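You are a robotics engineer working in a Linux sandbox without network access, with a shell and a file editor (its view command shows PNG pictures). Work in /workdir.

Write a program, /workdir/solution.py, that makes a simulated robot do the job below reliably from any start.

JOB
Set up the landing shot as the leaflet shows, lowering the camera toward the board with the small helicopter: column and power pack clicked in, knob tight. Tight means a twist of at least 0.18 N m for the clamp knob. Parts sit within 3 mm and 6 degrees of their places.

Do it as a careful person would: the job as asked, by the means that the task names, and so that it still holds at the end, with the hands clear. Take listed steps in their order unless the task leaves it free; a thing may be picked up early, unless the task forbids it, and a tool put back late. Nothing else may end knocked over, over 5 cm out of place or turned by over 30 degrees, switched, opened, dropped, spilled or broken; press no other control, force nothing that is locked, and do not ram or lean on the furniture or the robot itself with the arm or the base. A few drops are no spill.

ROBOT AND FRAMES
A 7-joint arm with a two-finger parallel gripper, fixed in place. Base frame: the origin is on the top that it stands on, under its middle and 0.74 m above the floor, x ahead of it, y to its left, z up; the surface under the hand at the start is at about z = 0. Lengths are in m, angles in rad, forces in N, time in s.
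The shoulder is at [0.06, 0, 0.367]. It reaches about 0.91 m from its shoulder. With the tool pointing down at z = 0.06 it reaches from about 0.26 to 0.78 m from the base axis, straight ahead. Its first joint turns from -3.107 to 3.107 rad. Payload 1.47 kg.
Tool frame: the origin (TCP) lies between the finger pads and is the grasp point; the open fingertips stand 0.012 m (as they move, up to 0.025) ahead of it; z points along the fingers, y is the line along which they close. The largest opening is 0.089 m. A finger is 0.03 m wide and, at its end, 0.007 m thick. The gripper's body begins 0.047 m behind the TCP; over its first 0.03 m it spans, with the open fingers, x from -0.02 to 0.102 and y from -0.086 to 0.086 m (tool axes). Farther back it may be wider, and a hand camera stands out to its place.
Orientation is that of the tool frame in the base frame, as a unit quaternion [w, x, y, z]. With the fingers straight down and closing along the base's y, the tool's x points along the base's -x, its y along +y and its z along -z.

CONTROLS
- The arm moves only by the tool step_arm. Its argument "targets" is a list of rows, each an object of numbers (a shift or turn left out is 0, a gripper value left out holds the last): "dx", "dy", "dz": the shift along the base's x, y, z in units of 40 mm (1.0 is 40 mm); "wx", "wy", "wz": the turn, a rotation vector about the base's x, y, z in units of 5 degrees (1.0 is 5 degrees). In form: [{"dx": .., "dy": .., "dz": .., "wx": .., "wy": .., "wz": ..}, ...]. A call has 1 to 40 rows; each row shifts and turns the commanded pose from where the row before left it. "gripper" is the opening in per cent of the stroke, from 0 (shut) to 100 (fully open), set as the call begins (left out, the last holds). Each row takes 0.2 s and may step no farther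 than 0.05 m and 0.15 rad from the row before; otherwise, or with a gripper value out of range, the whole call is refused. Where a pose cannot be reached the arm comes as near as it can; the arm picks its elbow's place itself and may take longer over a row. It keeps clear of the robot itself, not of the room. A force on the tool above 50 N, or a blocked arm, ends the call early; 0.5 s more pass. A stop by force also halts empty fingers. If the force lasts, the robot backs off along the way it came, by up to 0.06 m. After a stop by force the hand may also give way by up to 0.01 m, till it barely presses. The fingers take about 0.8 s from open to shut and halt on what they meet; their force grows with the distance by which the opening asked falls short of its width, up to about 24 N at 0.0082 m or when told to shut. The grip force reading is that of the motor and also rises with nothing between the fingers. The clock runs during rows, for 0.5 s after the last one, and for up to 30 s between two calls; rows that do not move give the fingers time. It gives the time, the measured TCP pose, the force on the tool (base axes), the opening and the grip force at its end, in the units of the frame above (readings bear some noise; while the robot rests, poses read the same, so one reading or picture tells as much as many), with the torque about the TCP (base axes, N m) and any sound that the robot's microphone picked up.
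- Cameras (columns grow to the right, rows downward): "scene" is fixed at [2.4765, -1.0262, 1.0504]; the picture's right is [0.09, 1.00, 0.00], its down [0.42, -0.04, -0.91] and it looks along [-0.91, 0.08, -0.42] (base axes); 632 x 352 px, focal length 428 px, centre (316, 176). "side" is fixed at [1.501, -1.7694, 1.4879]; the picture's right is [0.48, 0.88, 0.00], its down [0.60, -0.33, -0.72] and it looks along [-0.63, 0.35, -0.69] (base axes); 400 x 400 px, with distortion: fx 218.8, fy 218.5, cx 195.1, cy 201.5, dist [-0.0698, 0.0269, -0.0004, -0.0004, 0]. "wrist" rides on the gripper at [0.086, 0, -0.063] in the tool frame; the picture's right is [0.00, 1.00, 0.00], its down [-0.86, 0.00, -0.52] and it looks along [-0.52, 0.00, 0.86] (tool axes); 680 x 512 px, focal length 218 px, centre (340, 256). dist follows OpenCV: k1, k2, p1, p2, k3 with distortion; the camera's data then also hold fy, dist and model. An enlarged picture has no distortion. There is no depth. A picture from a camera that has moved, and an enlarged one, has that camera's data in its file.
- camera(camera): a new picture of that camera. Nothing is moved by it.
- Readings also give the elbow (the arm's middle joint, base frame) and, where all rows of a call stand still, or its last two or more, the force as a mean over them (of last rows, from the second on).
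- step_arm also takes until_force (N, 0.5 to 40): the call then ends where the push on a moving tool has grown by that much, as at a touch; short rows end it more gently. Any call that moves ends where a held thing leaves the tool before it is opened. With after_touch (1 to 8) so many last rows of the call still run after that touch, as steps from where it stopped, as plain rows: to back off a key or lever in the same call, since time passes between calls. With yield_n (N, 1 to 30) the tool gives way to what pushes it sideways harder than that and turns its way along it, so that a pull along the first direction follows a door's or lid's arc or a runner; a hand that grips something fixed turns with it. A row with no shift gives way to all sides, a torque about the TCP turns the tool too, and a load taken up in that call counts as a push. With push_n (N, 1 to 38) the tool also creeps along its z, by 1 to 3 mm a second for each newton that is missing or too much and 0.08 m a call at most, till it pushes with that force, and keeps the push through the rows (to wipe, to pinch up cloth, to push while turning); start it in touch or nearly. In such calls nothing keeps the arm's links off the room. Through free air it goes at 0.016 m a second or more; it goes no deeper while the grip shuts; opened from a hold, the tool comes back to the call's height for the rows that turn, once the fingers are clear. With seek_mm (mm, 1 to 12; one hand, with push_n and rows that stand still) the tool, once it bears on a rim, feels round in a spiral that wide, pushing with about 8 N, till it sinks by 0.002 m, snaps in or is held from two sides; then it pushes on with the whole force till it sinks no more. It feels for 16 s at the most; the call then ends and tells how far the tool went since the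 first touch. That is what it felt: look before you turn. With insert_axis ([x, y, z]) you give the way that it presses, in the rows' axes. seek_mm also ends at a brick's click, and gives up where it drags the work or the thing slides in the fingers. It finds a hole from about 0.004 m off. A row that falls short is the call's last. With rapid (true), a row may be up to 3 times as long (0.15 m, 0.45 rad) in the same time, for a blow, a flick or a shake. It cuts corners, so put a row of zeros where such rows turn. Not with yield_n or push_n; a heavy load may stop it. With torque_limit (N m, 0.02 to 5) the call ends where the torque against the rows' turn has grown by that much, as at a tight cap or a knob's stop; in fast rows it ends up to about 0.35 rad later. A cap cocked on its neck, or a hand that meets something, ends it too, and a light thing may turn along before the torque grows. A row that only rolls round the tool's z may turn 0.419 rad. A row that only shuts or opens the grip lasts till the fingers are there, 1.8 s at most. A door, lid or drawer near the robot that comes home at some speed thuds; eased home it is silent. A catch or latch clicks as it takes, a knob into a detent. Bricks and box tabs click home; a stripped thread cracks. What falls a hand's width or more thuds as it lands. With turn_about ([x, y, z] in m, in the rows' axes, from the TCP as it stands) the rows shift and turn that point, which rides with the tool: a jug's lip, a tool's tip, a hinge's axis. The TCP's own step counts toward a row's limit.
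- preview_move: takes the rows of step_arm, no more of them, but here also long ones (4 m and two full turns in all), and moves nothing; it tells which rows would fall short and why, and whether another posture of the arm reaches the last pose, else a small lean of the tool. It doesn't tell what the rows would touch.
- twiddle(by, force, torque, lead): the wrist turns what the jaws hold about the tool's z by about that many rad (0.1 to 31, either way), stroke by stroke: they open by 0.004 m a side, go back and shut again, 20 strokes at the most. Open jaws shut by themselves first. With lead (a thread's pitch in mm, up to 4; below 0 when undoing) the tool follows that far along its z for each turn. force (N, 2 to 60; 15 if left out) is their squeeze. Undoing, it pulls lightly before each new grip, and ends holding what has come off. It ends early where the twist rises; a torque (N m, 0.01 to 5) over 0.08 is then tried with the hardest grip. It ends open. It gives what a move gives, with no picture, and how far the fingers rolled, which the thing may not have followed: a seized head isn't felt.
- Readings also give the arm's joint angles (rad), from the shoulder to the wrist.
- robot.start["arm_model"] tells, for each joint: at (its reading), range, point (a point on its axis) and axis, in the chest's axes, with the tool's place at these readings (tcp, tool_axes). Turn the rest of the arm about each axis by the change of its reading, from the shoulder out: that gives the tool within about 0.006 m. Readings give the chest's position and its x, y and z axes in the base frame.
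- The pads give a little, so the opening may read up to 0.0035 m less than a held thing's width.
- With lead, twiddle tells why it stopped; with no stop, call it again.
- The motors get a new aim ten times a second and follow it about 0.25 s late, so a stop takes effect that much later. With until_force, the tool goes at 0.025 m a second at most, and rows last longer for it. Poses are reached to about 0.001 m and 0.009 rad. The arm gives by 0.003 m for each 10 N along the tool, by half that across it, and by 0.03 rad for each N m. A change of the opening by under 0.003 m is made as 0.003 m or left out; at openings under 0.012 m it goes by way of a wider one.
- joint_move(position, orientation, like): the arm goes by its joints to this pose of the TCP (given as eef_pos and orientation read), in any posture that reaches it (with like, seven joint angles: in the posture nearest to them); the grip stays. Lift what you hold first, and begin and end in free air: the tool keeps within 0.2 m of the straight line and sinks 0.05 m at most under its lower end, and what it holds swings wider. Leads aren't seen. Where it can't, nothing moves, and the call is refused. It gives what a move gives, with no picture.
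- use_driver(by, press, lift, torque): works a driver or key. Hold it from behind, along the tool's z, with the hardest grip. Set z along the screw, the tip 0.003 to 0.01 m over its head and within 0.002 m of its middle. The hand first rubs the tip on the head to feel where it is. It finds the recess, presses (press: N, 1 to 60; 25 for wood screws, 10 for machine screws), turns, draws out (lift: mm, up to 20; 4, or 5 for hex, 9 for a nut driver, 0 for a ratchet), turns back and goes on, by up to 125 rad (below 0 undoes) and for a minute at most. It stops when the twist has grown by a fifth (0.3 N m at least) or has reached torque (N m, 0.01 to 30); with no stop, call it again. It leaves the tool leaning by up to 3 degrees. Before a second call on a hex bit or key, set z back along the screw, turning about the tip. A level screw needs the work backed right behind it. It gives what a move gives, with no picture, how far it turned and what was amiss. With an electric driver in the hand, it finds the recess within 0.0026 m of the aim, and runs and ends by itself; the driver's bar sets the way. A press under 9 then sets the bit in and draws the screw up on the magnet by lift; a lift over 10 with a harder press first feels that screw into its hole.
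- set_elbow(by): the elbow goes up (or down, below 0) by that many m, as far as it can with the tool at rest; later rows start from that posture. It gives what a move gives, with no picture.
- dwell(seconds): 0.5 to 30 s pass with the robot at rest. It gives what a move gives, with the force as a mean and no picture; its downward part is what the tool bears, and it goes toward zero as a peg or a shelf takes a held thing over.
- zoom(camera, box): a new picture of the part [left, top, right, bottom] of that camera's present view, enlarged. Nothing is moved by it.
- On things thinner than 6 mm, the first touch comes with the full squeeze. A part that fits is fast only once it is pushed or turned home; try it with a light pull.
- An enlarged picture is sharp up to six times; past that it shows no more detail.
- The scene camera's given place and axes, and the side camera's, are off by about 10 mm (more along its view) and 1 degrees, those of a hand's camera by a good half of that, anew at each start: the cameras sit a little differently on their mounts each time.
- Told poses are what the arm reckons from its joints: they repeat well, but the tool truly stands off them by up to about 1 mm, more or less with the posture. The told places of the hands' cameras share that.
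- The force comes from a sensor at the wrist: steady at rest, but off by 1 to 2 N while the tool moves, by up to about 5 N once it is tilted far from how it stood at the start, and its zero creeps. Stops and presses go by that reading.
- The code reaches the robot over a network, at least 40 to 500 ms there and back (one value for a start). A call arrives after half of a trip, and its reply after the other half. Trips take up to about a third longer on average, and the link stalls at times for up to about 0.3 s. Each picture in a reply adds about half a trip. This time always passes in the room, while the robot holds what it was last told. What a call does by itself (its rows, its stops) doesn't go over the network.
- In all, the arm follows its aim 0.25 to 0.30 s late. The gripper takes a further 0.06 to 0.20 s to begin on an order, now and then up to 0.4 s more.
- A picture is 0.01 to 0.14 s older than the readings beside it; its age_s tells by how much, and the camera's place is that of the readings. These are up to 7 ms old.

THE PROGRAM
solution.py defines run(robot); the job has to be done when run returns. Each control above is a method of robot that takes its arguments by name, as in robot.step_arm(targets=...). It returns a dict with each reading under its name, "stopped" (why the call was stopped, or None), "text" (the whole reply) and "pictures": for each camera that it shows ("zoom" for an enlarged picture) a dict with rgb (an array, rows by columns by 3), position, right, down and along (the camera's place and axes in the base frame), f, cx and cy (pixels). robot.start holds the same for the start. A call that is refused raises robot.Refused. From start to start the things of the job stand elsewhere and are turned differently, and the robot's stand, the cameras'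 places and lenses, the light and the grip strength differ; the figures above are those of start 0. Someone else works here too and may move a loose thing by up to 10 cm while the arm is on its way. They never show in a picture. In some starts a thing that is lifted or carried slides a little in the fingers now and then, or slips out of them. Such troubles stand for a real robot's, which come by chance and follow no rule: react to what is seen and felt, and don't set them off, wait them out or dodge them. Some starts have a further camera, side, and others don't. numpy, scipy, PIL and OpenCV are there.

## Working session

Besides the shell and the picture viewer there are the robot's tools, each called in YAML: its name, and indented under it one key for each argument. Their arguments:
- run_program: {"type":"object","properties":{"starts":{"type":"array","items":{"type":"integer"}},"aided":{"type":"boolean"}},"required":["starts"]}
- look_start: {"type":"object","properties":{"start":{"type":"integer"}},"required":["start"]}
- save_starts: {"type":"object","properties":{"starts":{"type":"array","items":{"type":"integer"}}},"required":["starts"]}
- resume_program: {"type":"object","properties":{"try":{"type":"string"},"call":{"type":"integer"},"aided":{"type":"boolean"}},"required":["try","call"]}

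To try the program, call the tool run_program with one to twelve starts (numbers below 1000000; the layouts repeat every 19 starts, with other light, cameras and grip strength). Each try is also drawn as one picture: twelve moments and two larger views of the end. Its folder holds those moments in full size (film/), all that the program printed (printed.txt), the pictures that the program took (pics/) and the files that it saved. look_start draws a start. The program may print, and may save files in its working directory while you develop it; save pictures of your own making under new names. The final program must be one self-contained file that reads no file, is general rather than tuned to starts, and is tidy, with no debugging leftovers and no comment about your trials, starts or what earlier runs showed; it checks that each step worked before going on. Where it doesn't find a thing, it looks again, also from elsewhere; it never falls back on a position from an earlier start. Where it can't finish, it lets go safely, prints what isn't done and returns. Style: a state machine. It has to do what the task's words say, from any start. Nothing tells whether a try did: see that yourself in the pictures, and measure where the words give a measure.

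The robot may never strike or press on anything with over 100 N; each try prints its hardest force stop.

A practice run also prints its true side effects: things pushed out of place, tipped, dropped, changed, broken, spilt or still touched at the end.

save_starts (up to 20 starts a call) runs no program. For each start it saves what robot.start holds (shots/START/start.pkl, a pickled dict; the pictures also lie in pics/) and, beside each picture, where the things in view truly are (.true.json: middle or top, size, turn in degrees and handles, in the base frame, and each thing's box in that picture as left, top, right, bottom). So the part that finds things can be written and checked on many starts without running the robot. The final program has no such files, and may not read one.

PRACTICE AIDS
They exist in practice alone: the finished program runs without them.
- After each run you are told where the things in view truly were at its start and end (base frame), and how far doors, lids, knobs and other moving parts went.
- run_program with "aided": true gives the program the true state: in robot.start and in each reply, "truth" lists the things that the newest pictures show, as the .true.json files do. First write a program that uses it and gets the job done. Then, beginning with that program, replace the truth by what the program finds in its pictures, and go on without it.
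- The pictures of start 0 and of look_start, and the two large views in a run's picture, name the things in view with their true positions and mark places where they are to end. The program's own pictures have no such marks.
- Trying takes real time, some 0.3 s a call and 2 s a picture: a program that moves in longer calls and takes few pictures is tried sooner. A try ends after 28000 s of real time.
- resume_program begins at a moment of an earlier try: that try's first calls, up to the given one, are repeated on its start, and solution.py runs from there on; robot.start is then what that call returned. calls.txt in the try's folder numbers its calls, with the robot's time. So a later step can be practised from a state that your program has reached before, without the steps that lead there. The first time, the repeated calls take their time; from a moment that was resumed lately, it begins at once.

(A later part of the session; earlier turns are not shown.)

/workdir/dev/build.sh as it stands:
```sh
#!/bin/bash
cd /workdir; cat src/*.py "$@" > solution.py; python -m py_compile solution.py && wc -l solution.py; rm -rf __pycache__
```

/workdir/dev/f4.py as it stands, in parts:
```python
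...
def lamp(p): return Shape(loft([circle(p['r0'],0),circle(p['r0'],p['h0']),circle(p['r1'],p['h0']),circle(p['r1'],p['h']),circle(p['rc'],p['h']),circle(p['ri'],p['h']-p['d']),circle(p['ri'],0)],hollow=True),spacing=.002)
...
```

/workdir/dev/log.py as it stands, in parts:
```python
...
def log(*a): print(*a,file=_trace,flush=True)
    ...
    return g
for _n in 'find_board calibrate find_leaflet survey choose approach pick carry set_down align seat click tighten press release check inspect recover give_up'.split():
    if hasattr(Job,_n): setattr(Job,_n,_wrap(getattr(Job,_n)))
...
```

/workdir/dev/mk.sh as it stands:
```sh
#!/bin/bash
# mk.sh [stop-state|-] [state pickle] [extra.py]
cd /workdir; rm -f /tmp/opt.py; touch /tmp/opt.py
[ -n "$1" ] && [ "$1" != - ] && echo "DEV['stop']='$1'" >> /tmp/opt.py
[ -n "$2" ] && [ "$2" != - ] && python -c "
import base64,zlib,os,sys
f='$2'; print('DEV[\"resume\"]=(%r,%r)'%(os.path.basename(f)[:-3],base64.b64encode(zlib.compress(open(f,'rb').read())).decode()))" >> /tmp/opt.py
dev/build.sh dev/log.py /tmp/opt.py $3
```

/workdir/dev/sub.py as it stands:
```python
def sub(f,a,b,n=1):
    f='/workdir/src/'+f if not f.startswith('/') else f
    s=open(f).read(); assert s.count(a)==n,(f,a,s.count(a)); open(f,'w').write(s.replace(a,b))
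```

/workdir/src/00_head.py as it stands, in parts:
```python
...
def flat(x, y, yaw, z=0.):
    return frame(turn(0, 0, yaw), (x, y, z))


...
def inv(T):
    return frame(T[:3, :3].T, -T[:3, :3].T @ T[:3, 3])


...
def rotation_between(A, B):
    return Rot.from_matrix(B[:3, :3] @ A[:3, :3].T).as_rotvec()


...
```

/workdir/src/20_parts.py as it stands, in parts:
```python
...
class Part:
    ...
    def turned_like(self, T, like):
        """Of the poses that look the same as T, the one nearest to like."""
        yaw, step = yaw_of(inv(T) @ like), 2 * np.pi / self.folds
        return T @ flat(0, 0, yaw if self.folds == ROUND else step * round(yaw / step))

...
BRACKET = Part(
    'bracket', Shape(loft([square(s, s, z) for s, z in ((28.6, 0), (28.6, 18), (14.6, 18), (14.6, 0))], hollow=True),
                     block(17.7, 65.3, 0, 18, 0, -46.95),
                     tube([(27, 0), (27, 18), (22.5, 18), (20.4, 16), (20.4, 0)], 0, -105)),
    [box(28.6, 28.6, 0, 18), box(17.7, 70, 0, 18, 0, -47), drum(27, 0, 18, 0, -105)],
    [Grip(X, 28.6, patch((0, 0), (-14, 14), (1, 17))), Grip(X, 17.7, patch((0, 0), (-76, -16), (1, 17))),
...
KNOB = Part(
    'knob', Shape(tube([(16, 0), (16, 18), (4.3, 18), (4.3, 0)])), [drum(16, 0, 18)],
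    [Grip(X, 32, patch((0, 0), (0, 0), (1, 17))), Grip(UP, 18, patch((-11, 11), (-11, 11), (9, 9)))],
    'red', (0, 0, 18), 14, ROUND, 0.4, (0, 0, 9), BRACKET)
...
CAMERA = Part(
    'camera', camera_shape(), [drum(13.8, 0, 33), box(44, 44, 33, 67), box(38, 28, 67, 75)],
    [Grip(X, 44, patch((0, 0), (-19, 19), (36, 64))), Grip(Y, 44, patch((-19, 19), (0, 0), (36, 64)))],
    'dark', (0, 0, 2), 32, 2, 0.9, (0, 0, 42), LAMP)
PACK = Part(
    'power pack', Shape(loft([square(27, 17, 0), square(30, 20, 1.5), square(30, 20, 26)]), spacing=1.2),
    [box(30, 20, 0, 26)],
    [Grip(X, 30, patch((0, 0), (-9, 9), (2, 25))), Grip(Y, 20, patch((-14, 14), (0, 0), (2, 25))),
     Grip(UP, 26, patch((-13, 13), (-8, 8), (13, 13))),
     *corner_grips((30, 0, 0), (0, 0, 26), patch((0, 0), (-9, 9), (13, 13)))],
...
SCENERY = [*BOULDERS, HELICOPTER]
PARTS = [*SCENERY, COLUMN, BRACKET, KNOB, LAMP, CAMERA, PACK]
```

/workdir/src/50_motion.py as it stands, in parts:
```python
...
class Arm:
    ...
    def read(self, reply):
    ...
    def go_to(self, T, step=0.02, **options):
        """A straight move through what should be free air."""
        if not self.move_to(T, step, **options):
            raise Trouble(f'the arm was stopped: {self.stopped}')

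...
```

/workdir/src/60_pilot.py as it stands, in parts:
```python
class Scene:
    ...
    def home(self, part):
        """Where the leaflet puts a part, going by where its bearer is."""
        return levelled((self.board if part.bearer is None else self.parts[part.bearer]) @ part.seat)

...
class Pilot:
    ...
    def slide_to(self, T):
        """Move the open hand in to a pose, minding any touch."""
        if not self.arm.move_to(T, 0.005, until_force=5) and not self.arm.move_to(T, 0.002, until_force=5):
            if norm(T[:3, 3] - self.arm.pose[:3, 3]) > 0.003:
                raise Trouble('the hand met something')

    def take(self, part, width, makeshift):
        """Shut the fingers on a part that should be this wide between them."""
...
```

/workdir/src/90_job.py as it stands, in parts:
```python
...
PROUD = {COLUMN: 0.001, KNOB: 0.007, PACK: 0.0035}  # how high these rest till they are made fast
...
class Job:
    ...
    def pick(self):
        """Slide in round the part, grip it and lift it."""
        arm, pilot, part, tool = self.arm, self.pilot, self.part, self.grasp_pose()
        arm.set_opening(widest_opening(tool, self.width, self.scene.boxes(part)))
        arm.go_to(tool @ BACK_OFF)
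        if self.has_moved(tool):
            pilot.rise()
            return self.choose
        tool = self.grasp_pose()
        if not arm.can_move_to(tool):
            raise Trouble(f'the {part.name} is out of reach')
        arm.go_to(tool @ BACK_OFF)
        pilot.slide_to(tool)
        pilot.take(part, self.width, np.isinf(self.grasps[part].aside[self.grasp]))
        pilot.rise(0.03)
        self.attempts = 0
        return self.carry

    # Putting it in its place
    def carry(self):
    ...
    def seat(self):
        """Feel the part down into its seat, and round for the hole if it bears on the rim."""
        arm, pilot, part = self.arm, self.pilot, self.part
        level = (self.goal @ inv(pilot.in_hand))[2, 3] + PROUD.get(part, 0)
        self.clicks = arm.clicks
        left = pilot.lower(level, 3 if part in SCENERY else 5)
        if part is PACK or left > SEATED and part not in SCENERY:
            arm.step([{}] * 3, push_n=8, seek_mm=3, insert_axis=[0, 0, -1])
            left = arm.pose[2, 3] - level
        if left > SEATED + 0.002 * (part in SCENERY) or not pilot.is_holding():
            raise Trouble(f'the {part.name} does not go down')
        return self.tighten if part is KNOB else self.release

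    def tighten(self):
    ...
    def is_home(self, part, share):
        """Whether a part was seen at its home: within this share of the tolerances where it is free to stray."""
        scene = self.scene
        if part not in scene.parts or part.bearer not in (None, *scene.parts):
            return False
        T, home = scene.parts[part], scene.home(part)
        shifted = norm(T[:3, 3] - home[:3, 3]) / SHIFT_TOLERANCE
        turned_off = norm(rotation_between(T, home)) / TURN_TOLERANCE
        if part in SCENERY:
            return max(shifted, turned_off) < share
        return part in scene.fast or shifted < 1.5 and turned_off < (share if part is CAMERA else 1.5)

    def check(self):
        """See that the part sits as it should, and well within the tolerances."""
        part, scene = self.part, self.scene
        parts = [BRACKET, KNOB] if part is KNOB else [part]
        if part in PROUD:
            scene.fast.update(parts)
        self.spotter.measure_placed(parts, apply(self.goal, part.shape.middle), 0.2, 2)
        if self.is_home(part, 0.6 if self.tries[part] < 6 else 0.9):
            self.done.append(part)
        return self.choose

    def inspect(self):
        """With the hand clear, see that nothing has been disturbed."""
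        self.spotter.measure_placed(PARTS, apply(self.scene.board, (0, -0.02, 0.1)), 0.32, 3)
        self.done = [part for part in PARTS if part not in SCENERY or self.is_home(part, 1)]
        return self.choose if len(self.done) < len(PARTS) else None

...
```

```bash
cd /workdir; cat > /tmp/e.py <<'E'
exec(open('dev/sub.py').read())
J='90_job.py'
sub(J,'''        """Slide in round the part, grip it and lift it."""
''','''        """Slide in round the part, grip it and lift it, unless it only needs turning in its seat."""
''')
sub(J,'''        pilot.slide_to(tool)
        pilot.take(part, self.width, np.isinf(self.grasps[part].aside[self.grasp]))
''','''        pilot.slide_to(tool)
        seated = part is CAMERA and self.is_home(part, np.inf)
        pilot.take(part, self.width, np.isinf(self.grasps[part].aside[self.grasp]))
        if seated:
            self.goal = part.turned_like(self.scene.home(part), arm.pose @ pilot.in_hand)
            return self.true_up
''')
sub(J,'''        return self.tighten if part is KNOB else self.release
''','''        return {KNOB: self.tighten, CAMERA: self.true_up, PACK: self.true_up}.get(part, self.release)

    def true_up(self):
        """Turn the held part into line where it sits, as nothing keeps the camera from turning in the lamp."""
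        T = self.arm.aim @ self.pilot.in_hand
        self.arm.go_to(T @ flat(0, 0, rotation_between(T, self.goal)[2]) @ inv(self.pilot.in_hand))
        return self.release
''')
sub(J,'''        return part in scene.fast or shifted < 1.5 and turned_off < (share if part is CAMERA else 1.5)
''','''        return (part in scene.fast or max(shifted, turned_off) < 1.5) and (part is not CAMERA or turned_off < share)
''')
sub(J,'''        parts = [BRACKET, KNOB] if part is KNOB else [part]
        if part in PROUD:
            scene.fast.update(parts)
''','''        parts = [BRACKET, KNOB] if part is KNOB else [part]
        if part in PROUD:
            scene.fast.update(PARTS[len(SCENERY):PARTS.index(part) + 1])
''')
sub(J,'''        self.done = [part for part in PARTS if part not in SCENERY or self.is_home(part, 1)]
''','''        self.done = [part for part in PARTS if self.is_home(part, 0.8 if self.tries[part] < 6 else 1)]
''')
sub('/workdir/dev/log.py','seat click tighten','seat true_up tighten')
E
python /tmp/e.py; grep -n "def turned_like" -A4 src/20_parts.py; dev/mk.sh - runs/037_start129/s326_inspect_.pk; grep -n "" runs/037_start129/calls.txt | sed -n 320,330p | cut -c1-150
```

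```text
73:    def turned_like(self, T, like):
74-        """Of the poses that look the same as T, the one nearest to like."""
75-        yaw, step = yaw_of(inv(T) @ like), 2 * np.pi / self.folds
76-        return T @ flat(0, 0, yaw if self.folds == ROUND else step * round(yaw / step))
77-
2105 solution.py
320:320 660.2 s step_arm
321:321 662.4 s step_arm
322:322 664.4 s step_arm
323:323 666.1 s joint_move
324:324 666.1 s zoom
325:325 670.7 s joint_move
326:326 670.7 s zoom
327:327 671.9 s joint_move
328:328 673.8 s joint_move
329:329 673.8 s zoom
330:330 674.0 s zoom
```

resume_program:
  try: "037_start129"
  call: 326
  aided: true

```text
start 129: the program ran to its end; ended at 772 s after 108 calls; force stops 0; side effects: none; picture: runs/038_start129/film.png
truly, at the start (base frame, m): black boulder middle [0.315, 0.054, 0.015], turned 56.0 degrees; white boulder middle [0.106, 0.259, 0.015], turned 84.0 degrees; small helicopter middle [0.248, 0.178, 0.035], turned 132.0 degrees; camera bracket middle [0.742, 0.355, 0.009], turned 67.0 degrees; ring lamp middle [0.65, 0.074, 0.017], turned 88.0 degrees; descent camera middle [0.616, 0.191, 0.038], turned -113.0 degrees; column middle [0.231, 0.389, 0.015], turned -134.0 degrees; clamp knob middle [0.449, 0.135, 0.009], turned 109.0 degrees; power pack middle [0.778, 0.251, 0.01], turned -119.0 degrees; camera rig leaflet middle [0.407, 0.568, 0.133], turned 0.0 degrees
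truly, at the end (base frame, m): black boulder middle [0.334, 0.25, 0.033], turned 0.0 degrees; white boulder middle [0.507, 0.305, 0.033], turned 1.0 degrees; small helicopter middle [0.42, 0.265, 0.053], turned -1.0 degrees; camera bracket middle [0.42, 0.311, 0.167], turned 0.0 degrees; ring lamp middle [0.42, 0.265, 0.171], turned 120.0 degrees; descent camera middle [0.42, 0.264, 0.194], turned 180.0 degrees; column middle [0.42, 0.37, 0.104], turned 180.0 degrees; clamp knob middle [0.42, 0.37, 0.185], turned 139.0 degrees; power pack middle [0.42, 0.263, 0.241], turned 180.0 degrees; camera rig leaflet middle [0.407, 0.568, 0.133], turned 0.0 degrees
align: the camera does not show in the hand
The landing shot is set up.
end t 770.4 calls 434 cpu 43 troubles 1
```

```bash
cd /workdir; grep -v "  seat v.*inspect" runs/038_start129/trace.txt | cut -c1-220
```

```text
== inspect_ t 0 call 326 cpu 8
   #327 swing [446.8 339.2 380.7] [0.88, 0.55, 0.04, 1.17, -0.39, 1.9, -2.26] off 0.0
   #328 swing [554.8 139.1 256.5] [0.02, 0.73, -0.04, 1.33, 0.61, 1.78, -2.22] off 0.04
   #338 swing [555.3 139.1 292.1] [0.01, 0.7, -0.04, 1.29, 0.62, 1.84, -2.17] off 0.01
   #339 swing [417.4 412.9 340.4] [0.99, 0.77, 0.04, 0.91, -0.35, 1.97, -2.17] off 0.03
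   #340 swing [417.3 413.  305.2] [0.98, 0.76, 0.05, 1.02, -0.35, 1.87, -2.13] off 0.04
   #350 swing [472.5 330.4 335.9] [0.68, 0.46, 0.0, 1.36, -0.03, 1.61, -0.35] off 0.01
  placed black boulder 0.85 off [1.4 0.2 0.9] [-0.1 -0.3 -0.1] err [ 0.6 -0.3  1.2] -0.2 tilt 0
  placed white boulder 0.83 off [-0.2 -0.2  0.8] [ 0.  -0.1  0.6] err [ 0.7 -1.3  1.2] -0.5 tilt 0
  placed helicopter 0.68 off [-0.3  0.2  0.6] [ 0.  -0.1 -0.6] err [0.2 0.1 0.4] 0.3 tilt 0
  placed column 0.82 off [-0.1  0.1  1.2] [ 0.1  0.2 -0.2] err [ 0.9 -0.1  1.2] 179.8 tilt 0
  placed bracket 0.7 off [0.  0.5 0.5] [-0.1 -0.3 -0. ] err [0.8 0.5 1.9] -0.3 tilt 0
  placed knob 0.77 off [-0.3 -0.5 -0.4] [-0.1  0.5  0. ] err [ 0.8 -0.2  1.3] -139.3 tilt 0
  placed lamp 0.71 off [ 0.1  0.7 -1.8] [0.1 0.2 0. ] err [ 0.7 -0.   0.2] -120.3 tilt 0
  placed camera 0.6 off [ 0.9 -1.4  0.6] [-0.5 -0.2  5.1] err [ 0.5 -1.1  0.3] 179.8 tilt 0
  placed power pack 0.68 off [-0.8  0.1  4.9] [ 5.7  1.4 -0.4] err [-0.1 -1.   1.1] 179.4 tilt 5
== choose_ t 678.9 call 359 cpu 11
== approach_camera t 678.9 call 359 cpu 13
   #360 step_arm 1 [0 0 0] {'gripper': 74.324} -> [472.4 330.6 335.5] F [-0.2 -0.5 -0. ] T [ 60. -30. -20.] w 65.9 
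   #361 swing [420.8 265.6 309.6] [0.71, -0.05, -0.07, 2.15, -0.02, 1.04, 0.57] off 0.07
   #362 swing [421.1 266.2 275.2] [0.71, -0.0, -0.07, 2.2, -0.02, 0.95, 0.56] off 0.07
  locate v029_approach_camera camera 0.89 err [-0.1  0.4  0. ] 179.7
== pick_camera t 686.5 call 364 cpu 13
   #365 step_arm 1 [ 0.  -0.1 -0.3]  -> [420.9 266.  274.8] F [ 0.  -0.2 -0.3] T [ 30.   0. -20.] w 65.9 
  locate v030_pick_camera camera 0.85 err [-0.1  0.3 -0.1] -0.4
   #368 step_arm 1 [ 0.1 -0.2 -0.2]  -> [420.8 266.  274.9] F [ 0.  -0.4 -0.3] T [ 60.   0. -10.] w 65.9 
   #369 step_arm 12 [ -0.1   0.4 -55.1] {'until_force': 5} -> [421.2 265.7 218.9] F [-0.1 -0.3  0. ] T [ 40.   0. -10.] w 65.9 
   #370 step_arm 1 [0 0 0] {'gripper': 0.0} -> [421.2 265.7 219.1] F [-0.1 -0.4  0.1] T [ 50.   0. -20.] w 44.1 
   #371 step_arm 3 [ 0.  0. 30.]  -> [421.3 265.  249.2] F [ 0.  -0.6 -1.8] T [ 90.   0. -20.] w 44.1 
== carry_camera t 695.1 call 371 cpu 13
  held v031_carry_camera sup 0.42 0.43 53 change [ 1.1 -0.3  0.4] [-0.3 -1.3 -0.1] err [0.3 0.4 0.4] -0.5
   #373 swing [270.9 193.3 334.7] [0.58, -0.12, 0.15, 2.14, 0.02, 1.7, 0.81] off 0.0
   #374 swing [260.2 434.4 348.8] [0.73, -0.14, 0.31, 2.19, 0.34, 0.9, 0.64] off 0.09
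   #375 swing [421.8 264.1 279.5] [0.5, -0.01, 0.13, 2.19, 0.02, 0.98, 0.61] off 0.13
== align_camera t 717.0 call 375 cpu 31
  held v032_align_camera sup 0.41 0.52 53 change [-1.9 -0.1  0.2] [0.  2.5 0. ] err [0.1 0.4 0.8] -0.2
  seat v032_align_camera sup 0.79 change [-1.5 -1.1  0.4] -0.0
   #377 step_arm 3 [ -2.3  -1.  -21.8]  -> [418.5 265.2 258.8] F [ 0.1 -0.5 -1.4] T [ 80.  20. -10.] w 44.1 
  held v033_align_camera sup 0.4 0.5 53 change [0. 0. 0.] [0. 0. 0.] err [-0.1  0.5  1.1] -0.3
  TROUBLE the camera does not show in the hand
== recover_camera t 719.8 call 378 cpu 34
   #379 step_arm 3 [0 0 0]  -> [418.5 264.9 258.7] F [ 0.2 -0.6 -1.6] T [ 80.  20. -10.] w 44.1 
   #380 step_arm 2 [ 0.  0. 12.]  -> [418.5 264.8 270.8] F [ 0.1 -0.5 -1.8] T [ 70.  10. -20.] w 44.1 
   #381 step_arm 2 [ 0.  0. 12.]  -> [418.8 264.6 282.6] F [ 0.1 -0.7 -1.9] T [110.  20. -20.] w 44.1 
   #382 step_arm 2 [ 0.  0. 12.]  -> [418.6 264.8 294.6] F [ 0.1 -0.7 -1.9] T [110.  20. -20.] w 44.1 
   #383 step_arm 2 [ 0.  0. 12.]  -> [418.6 264.6 306.8] F [ 0.  -0.6 -1.7] T [ 90.   0. -10.] w 44.1 
   #384 step_arm 2 [ 0.  0. 12.]  -> [418.4 264.5 318.9] F [ 0.1 -0.5 -2.1] T [ 60.  20. -10.] w 44.1 
== carry_camera t 727.6 call 384 cpu 34
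  held v034_carry_camera sup 0.42 0.49 53 change [-0.1 -0.   0. ] [-0.   0.1  0. ] err [-0.2  0.8  1.2] -0.3
   #386 swing [ 76.2 536.7 364.5] [0.89, 0.08, 0.57, 1.92, 0.26, 0.99, 0.34] off 0.09
   #387 swing [422.7 263.4 280.3] [0.47, -0.03, 0.16, 2.22, -0.0, 0.93, 0.64] off 0.17
== align_camera t 733.4 call 387 cpu 36
  held v035_align_camera sup 0.41 0.46 53 change [ 0.  0. -0.] [ 0.  -0.1  0. ] err [0.  0.7 0.6] -0.5
  seat v035_align_camera sup 0.76 change [-1.7 -1.   0.5] -0.0
   #389 step_arm 3 [ -1.6  -1.  -21.5]  -> [419.3 265.3 259.3] F [ 0.  -0.6 -1.7] T [ 90.   0. -10.] w 44.1 
  held v036_align_camera sup 0.41 0.5 53 change [-0. -0.  0.] [-0.  0.  0.] err [0.6 0.6 0.6] -0.3
  seat v036_align_camera sup 0.76 change [-1.5 -1.1  0.6] -0.0
   #391 step_arm 1 [-0.  -0.2 -0. ]  -> [419.4 265.2 259.2] F [-0.1 -0.6 -1.8] T [ 80. -20. -10.] w 44.1 
== seat_camera t 739.4 call 391 cpu 39
   #392 step_arm 23 [  0.    0.  -45.1] {'until_force': 5} -> [419.3 264.5 219.5] F [ 0.2 -0.6  0. ] T [ 70.  60. -10.] w 44.1 stopped in row 23: touch
  left 0.6
== true_up_camera t 744.5 call 392 cpu 39
   #393 step_arm 1 [ 0. -0. -0.]  -> [419.3 264.5 219.4] F [ 0.5 -0.5  0. ] T [ 80.  60. -10.] w 44.1 
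== release_camera t 745.3 call 393 cpu 39
   #394 step_arm 1 [0 0 0] {'gripper': 76.126} -> [419.3 264.4 219.4] F [ 0.2 -0.5 -0.2] T [100.  20. -10.] w 67.1 
   #395 step_arm 7 [-1.2 -0.4 55. ]  -> [418.  264.1 274.9] F [ 0.  -0.4 -0.3] T [ 60.  10. -20.] w 67.1 
== check_camera t 748.4 call 395 cpu 39
   #396 swing [418.1 264.1 310.9] [0.46, -0.08, 0.17, 2.18, 0.01, 1.02, 0.64] off 0.0
   #397 swing [392.7 339.8 302.1] [0.95, 0.44, 0.02, 1.55, -0.33, 1.66, 1.03] off 0.01
  seat v037_check_camera sup 0.79 change [-0.6 -0.8  0.1] 0.0
   #399 swing [446.3 338.4 303.3] [0.86, 0.55, 0.06, 1.38, -0.39, 1.7, -2.18] off 0.05
  seat v038_check_camera sup 0.79 change [-0.6 -0.6  0. ] -0.0
  placed camera 0.65 off [-0.   0.6  0.4] [ 0.9 -0.   0. ] err [0.7 2.  0. ] 179.7 tilt 0
== choose_camera t 755.6 call 400 cpu 40
== inspect_ t 755.6 call 400 cpu 40
   #401 swing [446.8 337.9 338.9] [0.86, 0.54, 0.06, 1.3, -0.39, 1.79, -2.22] off 0.0
   #402 swing [554.9 138.4 291.2] [-0.02, 0.69, 0.01, 1.31, 0.6, 1.83, -2.16] off 0.01
   #403 swing [555.2 139.4 256.9] [0.01, 0.73, -0.02, 1.34, 0.61, 1.77, -2.21] off 0.02
   #413 swing [555.7 139.3 291.3] [-0.0, 0.69, -0.01, 1.3, 0.61, 1.83, -2.17] off 0.01
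   #414 swing [417.2 411.9 339.5] [0.99, 0.76, 0.03, 0.93, -0.35, 1.96, -2.16] off 0.03
   #415 swing [417.6 412.6 305.1] [0.98, 0.76, 0.04, 1.03, -0.34, 1.86, -2.13] off 0.03
   #425 swing [471.8 329.6 335.1] [0.7, 0.46, -0.02, 1.37, -0.02, 1.61, -0.36] off 0.02
  placed black boulder 0.85 off [1.4 0.3 0.9] [-0.1 -0.3 -0.2] err [ 0.6 -0.3  1.2] -0.3 tilt 0
  placed white boulder 0.83 off [-0.2 -0.2  0.7] [ 0.  -0.1  0.6] err [ 0.7 -1.3  1.1] -0.5 tilt 0
  placed helicopter 0.69 off [-0.3  0.2  0.5] [ 0.1 -0.1 -0.6] err [0.2 0.1 0.3] 0.3 tilt 0
  placed column 0.82 off [-0.1  0.1  1.1] [ 0.1  0.1 -0.1] err [ 0.7 -0.1  1.1] 179.8 tilt 0
  placed bracket 0.68 off [0.2 0.4 0. ] [-0.4 -0.  -0.1] err [0.6 0.4 1.6] -0.3 tilt 0
  placed knob 0.76 off [-0.3 -0.3  0.4] [-0.1  0.6  0.1] err [0.8 0.1 1.5] -139.3 tilt 0
  placed lamp 0.79 off [-0.1 -0.2 -1.1] [0.3 0.  0.1] err [ 0.3 -0.1  0.8] -120.3 tilt 0
  placed camera 0.64 off [ 0.4  0.9 -0.9] [ 0.3 -0.1 -0.2] err [ 0.7  1.7 -0.6] 179.6 tilt 0
  placed power pack 0.73 off [-0.1  0.4  6.2] [ 7.8  1.2 -0.1] err [0.8 1.2 0.5] 179.4 tilt 7
```

```bash
cd /workdir; cat > /tmp/e.py <<'E'
exec(open('dev/sub.py').read())
J='90_job.py'
sub(J,'''        T, home = scene.parts[part], scene.home(part)
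        shifted''','''        home = scene.home(part)
        T = part.turned_like(scene.parts[part], home)
        shifted''')
E
python /tmp/e.py; dev/mk.sh - runs/037_start129/s326_inspect_.pk
```

```text
2106 solution.py
```

resume_program:
  try: "037_start129"
  call: 326
  aided: true

```text
start 129: the program ran to its end; ended at 722 s after 86 calls; force stops 0; side effects: none; picture: runs/039_start129/film.png
truly, at the start (base frame, m): black boulder middle [0.315, 0.054, 0.015], turned 56.0 degrees; white boulder middle [0.106, 0.259, 0.015], turned 84.0 degrees; small helicopter middle [0.248, 0.178, 0.035], turned 132.0 degrees; camera bracket middle [0.742, 0.355, 0.009], turned 67.0 degrees; ring lamp middle [0.65, 0.074, 0.017], turned 88.0 degrees; descent camera middle [0.616, 0.191, 0.038], turned -113.0 degrees; column middle [0.231, 0.389, 0.015], turned -134.0 degrees; clamp knob middle [0.449, 0.135, 0.009], turned 109.0 degrees; power pack middle [0.778, 0.251, 0.01], turned -119.0 degrees; camera rig leaflet middle [0.407, 0.568, 0.133], turned 0.0 degrees
truly, at the end (base frame, m): black boulder middle [0.334, 0.25, 0.033], turned 0.0 degrees; white boulder middle [0.507, 0.305, 0.033], turned 1.0 degrees; small helicopter middle [0.42, 0.265, 0.053], turned -1.0 degrees; camera bracket middle [0.42, 0.311, 0.167], turned 0.0 degrees; ring lamp middle [0.42, 0.266, 0.171], turned 119.0 degrees; descent camera middle [0.421, 0.266, 0.194], turned 180.0 degrees; column middle [0.42, 0.37, 0.104], turned 180.0 degrees; clamp knob middle [0.42, 0.37, 0.185], turned 139.0 degrees; power pack middle [0.421, 0.265, 0.24], turned 180.0 degrees; camera rig leaflet middle [0.407, 0.568, 0.133], turned 0.0 degrees
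The landing shot is set up.
end t 720.2 calls 412 cpu 19 troubles 0
```

```bash
cd /workdir; grep -n -B14 -A12 "TROUBLE" runs/037_start130/trace.txt | cut -c1-230; echo ------; grep -n -B12 -A3 "TROUBLE" runs/037_start137/trace.txt | cut -c1-230
```

```text
82-  seat v034_check_black-boulder sup 0.74 change [-0.5  0.4 -0.2] 0.0
83-  placed black boulder 0.8 off [0.4 0.1 0.7] [ 0.4 -0.2  0.5] err [ 0.3 -0.2  1. ] 0.4 tilt 0
84-== choose_black-boulder t 94.2 call 65 cpu 29
85-== approach_white-boulder t 94.2 call 65 cpu 32
86-   #66 step_arm 1 [0 0 0] {'gripper': 73.437} -> [510.9 336.4 137.7] F [ 0.3 -0.2  0.1] T [ 30.  30. -20.] w 65.2 
87-   #67 swing [586.8 477.4 107.6] [0.8, 1.06, 0.0, 1.1, -0.31, 0.91, 1.35] off 0.01
88-  locate v036_approach_white-boulder white boulder 1.0 err [-1.1 -0.5  0.3] -0.5
89-== pick_white-boulder t 103.6 call 69 cpu 33
90-   #70 step_arm 2 [  1.3   1.7 -20.2]  -> [588.  478.9  87.9] F [ 0.  -0.2  0.3] T [50. 20.  0.] w 65.2 
91-  locate v037_pick_white-boulder white boulder 1.0 err [-1.1 -0.6  0.4] -0.4
92-   #73 step_arm 1 [ 0.1 -0.1  0. ]  -> [587.9 478.8  87.6] F [0.2 0.  0.4] T [ 10.  40. -10.] w 65.2 
93-   #74 step_arm 11 [ 13.5  -4.9 -53.1] {'until_force': 5} -> [601.8 474.6  34.9] F [0.1 0.  0.4] T [ 20.  20. -10.] w 65.2 
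94-   #75 step_arm 1 [0 0 0] {'gripper': 0.0} -> [602.2 475.5  37.3] F [-0.2 -0.3  1.9] T [-20.  40.   0.] w 42.0 
95-   #76 step_arm 8 [ 0.   0.  89.5]  -> [601.4 474.3  68.4] F [ 0.2 -0.3  0.3] T [50. 50.  0.] w 0.0 stopped in row 4: the held thing left the tool; the commanded pose is now the measured one
96:  TROUBLE the arm was stopped: stopped in row 4: the held thing left the tool; the commanded pose is now the measured one
97-== recover_white-boulder t 112.5 call 76 cpu 33
98-   #77 step_arm 3 [0 0 0]  -> [601.4 474.2  68.4] F [ 0.3 -0.2  0.2] T [40. 20.  0.] w 0.0 
99-   #78 step_arm 7 [-13.3   5.   53.1] {'until_force': 15} -> [587.6 478.7 120.9] F [ 0.1 -0.1  0.6] T [20. 30.  0.] w 0.0 
100-== survey_white-boulder t 116.5 call 78 cpu 33
101-   #79 swing [547.7 393.8 330.1] [0.65, 0.32, 0.02, 1.72, 0.04, 0.8, 0.65] off 0.02
102-  locate v039_survey_white-boulder white boulder 0.31 err [ 153.8 -321.7    0.7] -1.2
103-  locate v040_survey_white-boulder white boulder 0.76 err [-1.4 -0.6  0.3] 0.0
104-   #83 swing [594.9 396.8 250.8] [0.57, 0.62, -0.01, 1.45, 0.32, 0.93, 1.44] off 0.01
105-   #85 swing [599.1 319.7 214. ] [0.35, 0.53, 0.05, 1.76, 0.8, 0.77, -0.7] off 0.03
106-   #87 swing [612.9 325.8 218.4] [0.06, 0.6, 0.4, 1.71, 0.52, 0.7, -2.62] off 0.04
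107-  locate v043_survey_white-boulder white boulder 0.68 err [-1.  -1.   0.6] -0.1
108-== choose_white-boulder t 135.0 call 88 cpu 57
--
199-  held v063_carry_column sup 0.83 0.85 2 change [-0.7  0.5 -0.3] [ 0.2 -0.   0. ] err [ 0.4 -0.3  0.8] -179.7
200-   #159 swing [504. 122. 203.] [0.41, 0.73, 0.01, 1.42, -0.26, 1.74, -0.31] off 0.01
201-   #160 swing [503.8 121.6 168.3] [0.4, 0.78, 0.01, 1.44, -0.26, 1.67, -0.29] off 0.01
202-== align_column t 258.7 call 160 cpu 69
203-  held v064_align_column sup 0.75 0.78 21 change [0.1 0.1 0.2] [ 0.2 -0.1 -0. ] err [-0.3 -0.7  0.2] -179.9
204-  seat v064_align_column sup 0.8 change [ 0.4  0.6 -0.3] 0.0
205-   #162 step_arm 3 [  0.5   0.8 -22.6]  -> [504.5 122.5 145.8] F [ 0.3  0.  -3.3] T [ 0. 20.  0.] w 22.0 
206-  held v065_align_column sup 0.75 0.77 2 change [ 0.1  0.2 -0.2] [ 0.1 -0.  -0. ] err [-0.5 -0.7  0.6] -180.0
207-  seat v065_align_column sup 0.77 change [ 0.6  0.6 -0.3] -0.1
208-   #164 step_arm 1 [ 0.1 -0.1  0.2]  -> [504.6 122.3 146. ] F [ 0.   0.2 -3.1] T [  0. -10.  40.] w 22.0 
209-== seat_column t 261.8 call 164 cpu 70
210-   #165 step_arm 27 [  0.   0. -53.] {'until_force': 5} -> [504.3 122.4 134.1] F [ 0.3  0.1 -3.1] T [10. 30.  0.] w 22.0 stopped in row 8: touch
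211-  left 36.2
212-   #166 step_arm 3 [0 0 0] {'push_n': 8, 'seek_mm': 3, 'insert_axis': [0, 0, -1]} -> [504.8 122.7 114.3] F [-0.6 -0.5  0.3] T [ 100. -100.    0.] w 22.0 the tool went since the first touch: [-0.0002, 0.0007, -0.0195] | stopped
213:  TROUBLE the column does not go down
214-== recover_column t 267.5 call 166 cpu 70
215-   #167 step_arm 3 [0 0 0]  -> [504.8 122.7 114.3] F [ 0.6  0.  -4. ] T [ 50. -70.  30.] w 22.0 
216-   #168 step_arm 5 [ 0.  0. 52.]  -> [505.  122.4 166.5] F [ 0.2  0.2 -3. ] T [-10.  10.  20.] w 22.0 
217-== carry_column t 270.3 call 168 cpu 70
218-  held v066_carry_column sup 0.78 0.81 2 change [0.2 0.3 0.4] [ 0.2 -0.2  0. ] err [ 0.1 -0.8  0.9] -179.9
219-   #170 swing [503.9 121.7 167.5] [0.41, 0.79, 0.01, 1.42, -0.27, 1.69, -0.29] off 0.01
220-== align_column t 271.4 call 170 cpu 70
221-  held v067_align_column sup 0.76 0.79 2 change [-0.3 -0.3 -0.2] [-0.2  0.2  0. ] err [-0.1 -0.5  0.6] -179.9
222-  seat v067_align_column sup 0.79 change [ 0.3  0.4 -0.5] -0.0
223-   #172 step_arm 3 [  0.3   0.4 -22.3]  -> [504.7 122.2 145.1] F [ 0.2  0.4 -3. ] T [-10.   0.  30.] w 22.0 
224-  held v068_align_column sup 0.77 0.78 2 change [ 0.2  0.3 -0.2] [ 0.1 -0.1 -0. ] err [ 0.6 -0.9 -0.1] -179.3
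225-  seat v068_align_column sup 0.78 change [ 0.6  0.5 -0.8] 0.0
------
134-== choose_white-boulder t 159.3 call 102 cpu 31
135-== approach_helicopter t 159.3 call 102 cpu 32
136-   #103 step_arm 1 [0 0 0] {'gripper': 57.995} -> [519.2 226.  145.5] F [-0.2 -0.3  0.1] T [30.  0. 30.] w 51.2 
137-   #104 swing [287.6 377.2 134.4] [1.05, 0.26, -0.02, 2.35, 0.0, 0.54, 2.37] off 0.02
138-  locate v045_approach_helicopter helicopter 0.9 err [ 0.3 -0.2 -0.2] -180.0
139-== pick_helicopter t 165.4 call 106 cpu 32
140-   #107 step_arm 1 [-0.3  0.6  0.1]  -> [287.6 377.3 134.4] F [-0.2 -0.1 -0.2] T [ 20. -30.   0.] w 51.2 
141-  locate v046_pick_helicopter helicopter 0.9 err [ 0.2 -0.2 -0.1] -0.0
142-   #110 step_arm 1 [-0.1  0.1  0.2]  -> [287.6 378.3 135.6] F [ 0.  -0.3  0.1] T [ 40.  10. -10.] w 51.2 
143-   #111 step_arm 12 [ -0.1  -0.1 -55.1] {'until_force': 5} -> [286.7 377.7  79.8] F [-0.2 -0.2  0.5] T [ 30. -40.   0.] w 51.2 
144-   #112 step_arm 1 [0 0 0] {'gripper': 0.0} -> [287.5 377.8  79.9] F [-0.1 -0.2  0.1] T [ 30.   0. -10.] w 0.0 
145-   #113 step_arm 1 [0 0 0] {'gripper': 42.23} -> [287.5 377.8  79.9] F [-0.2 -0.2  0.1] T [ 30. -10. -10.] w 38.0 
146:  TROUBLE the fingers missed the helicopter
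147-== recover_helicopter t 174.7 call 113 cpu 32
148-   #114 step_arm 3 [0 0 0]  -> [287.5 377.8  79.9] F [-0.1 -0.2  0.1] T [ 60. -10.   0.] w 38.0 
149-   #115 step_arm 7 [ 0.   0.1 55. ] {'until_force': 15} -> [287.3 377.5 135.1] F [-0.2 -0.4  0. ] T [ 50. -20. -10.] w 38.0 
```

```bash
cd /workdir; sed -n 212p runs/037_start130/trace.txt; sed -n 225,245p runs/037_start130/trace.txt | cut -c1-230; sed -n 149,165p runs/037_start137/trace.txt | cut -c1-200; grep -h "seek_mm" runs/03[3-7]*/trace.txt | grep stopped | sed 's/.*| stopped/stopped/' | sort | uniq -c
```

```text
   #166 step_arm 3 [0 0 0] {'push_n': 8, 'seek_mm': 3, 'insert_axis': [0, 0, -1]} -> [504.8 122.7 114.3] F [-0.6 -0.5  0.3] T [ 100. -100.    0.] w 22.0 the tool went since the first touch: [-0.0002, 0.0007, -0.0195] | stopped in row 3: it sank and bears again, or is held from two sides; the commanded pose is now the measured one
  seat v068_align_column sup 0.78 change [ 0.6  0.5 -0.8] 0.0
   #174 step_arm 1 [ 0.3  0.1 -0.1]  -> [504.7 122.5 145.6] F [ 0.3  0.2 -3. ] T [-10.  10.  10.] w 22.0 
== seat_column t 274.1 call 174 cpu 71
   #175 step_arm 27 [  0.    0.  -53.1] {'until_force': 5} -> [504.3 122.3 101.6] F [ 0.4  0.6 -3.3] T [ 40. -30.  30.] w 22.0 stopped in row 24: touch
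  left 4.3
   #176 step_arm 3 [0 0 0] {'push_n': 8, 'seek_mm': 3, 'insert_axis': [0, 0, -1]} -> [503.9 120.8  98.8] F [ 0.  -1.1  4.5] T [-60.  60.  50.] w 22.0 the tool went since the first touch: [-0.0005, -0.0012, -0.0027] | stopped in ro
== release_column t 289.1 call 176 cpu 71
   #177 step_arm 1 [0 0 0] {'gripper': 51.239} -> [504.  120.8  98.8] F [ 0.5  0.2 -0.9] T [-40.  70.   0.] w 45.6 
   #178 step_arm 7 [28.3 27.1 38.6]  -> [532.  148.5 137.3] F [ 0.3  0.2 -0.5] T [-50.  50.  10.] w 45.6 
== press_column t 292.4 call 178 cpu 71
   #179 swing [531.1 148.9 216.6] [0.42, 0.86, 0.02, 1.14, -0.26, 1.88, -0.33] off 0.01
   #180 swing [495.4 113.2 268.5] [0.25, 0.0, 0.0, 2.21, 0.0, 0.92, -0.53] off 0.0
   #181 step_arm 1 [0 0 0] {'gripper': 0.0} -> [495.4 113.2 268.4] F [0.2 0.  0. ] T [-10.  30.  10.] w 0.0 
   #182 step_arm 3 [  0.   0. -43.]  -> [495.8 113.4 225.5] F [ 0.   0.  -0.1] T [20.  0. 10.] w 0.0 
   #183 step_arm 8 [  0.    0.  -15.9] {'until_force': 4} -> [496.  113.2 215.7] F [0.1 0.2 0.8] T [-10.  10.   0.] w 0.0 stopped in row 7: touch
  left 0.9
   #184 step_arm 8 [0 0 0] {'push_n': 8} -> [497.  113.6 215.5] F [-0.2  0.   7.2] T [-40.  60.   0.] w 0.0 
   #185 step_arm 8 [0 0 0] {'push_n': 11} -> [498.1 113.5 215.5] F [-1.1 -0.6 10.6] T [-40.  90.  10.] w 0.0 
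   #186 step_arm 8 [0 0 0] {'push_n': 14} -> [498.3 113.4 215.4] F [-2.6 -1.4 13.7] T [-30. 150.  10.] w 0.0 
   #187 step_arm 8 [0 0 0] {'push_n': 17} -> [498.7 113.2 215.4] F [-4.  -1.7 16.9] T [-10. 210.   0.] w 0.0 
   #188 step_arm 8 [0 0 0] {'push_n': 20} -> [498.7 113.1 215.4] F [-4.6 -1.4 19.4] T [  0. 200.   0.] w 0.0 
   #115 step_arm 7 [ 0.   0.1 55. ] {'until_force': 15} -> [287.3 377.5 135.1] F [-0.2 -0.4  0. ] T [ 50. -20. -10.] w 38.0 
== survey_helicopter t 178.9 call 115 cpu 32
== choose_helicopter t 178.9 call 115 cpu 32
   #116 swing [286.2 374.2 175.9] [0.92, 0.06, 0.1, 2.55, 0.5, 0.31, 2.13] off 0.05
   #118 swing [201.3 410.5 141.5] [1.44, 0.46, 0.02, 2.03, -0.53, 1.12, 1.28] off 0.03
   #120 swing [201.2 410.7 302.4] [1.42, 0.19, 0.06, 1.91, -0.46, 1.46, 1.11] off 0.02
   #121 swing [374.1 412.7 220. ] [0.86, 0.82, 0.05, 1.16, 0.03, 1.76, -1.72] off 0.05
   #122 swing [373.8 413.1 140.1] [0.88, 0.92, 0.02, 1.22, 0.04, 1.61, -1.74] off 0.03
  locate v049_choose_helicopter helicopter 0.06 err [115.1 -20.1  -0.2] -179.3
== survey_helicopter t 189.8 call 123 cpu 41
   #124 swing [345.4 449.7 337.2] [0.95, 0.47, 0.04, 1.35, 0.04, 1.61, -2.16] off 0.04
  locate v051_survey_helicopter helicopter 0.13 err [ -2.9 292.5  -0.3] -102.1
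  locate v052_survey_helicopter helicopter 0.78 err [ 1.2 -0.8 -0.3] -179.5
   #128 swing [198.1 401.9 218.5] [1.26, 0.21, 0.02, 2.08, -0.1, 1.14, -0.24] off 0.02
   #130 swing [170.7 426.9 210.9] [1.35, 0.27, -0.0, 2.01, -0.07, 1.15, 1.39] off 0.0
   #132 swing [181.  426.  212.6] [1.34, 0.19, 0.07, 2.14, -0.31, 1.01, -2.07] off 0.07
  locate v055_survey_helicopter helicopter 0.7 err [0.6 0.2 0.3] -179.7
     51 stopped in row 3: it sank and bears again, or is held from two sides; the commanded pose is now the measured one
```

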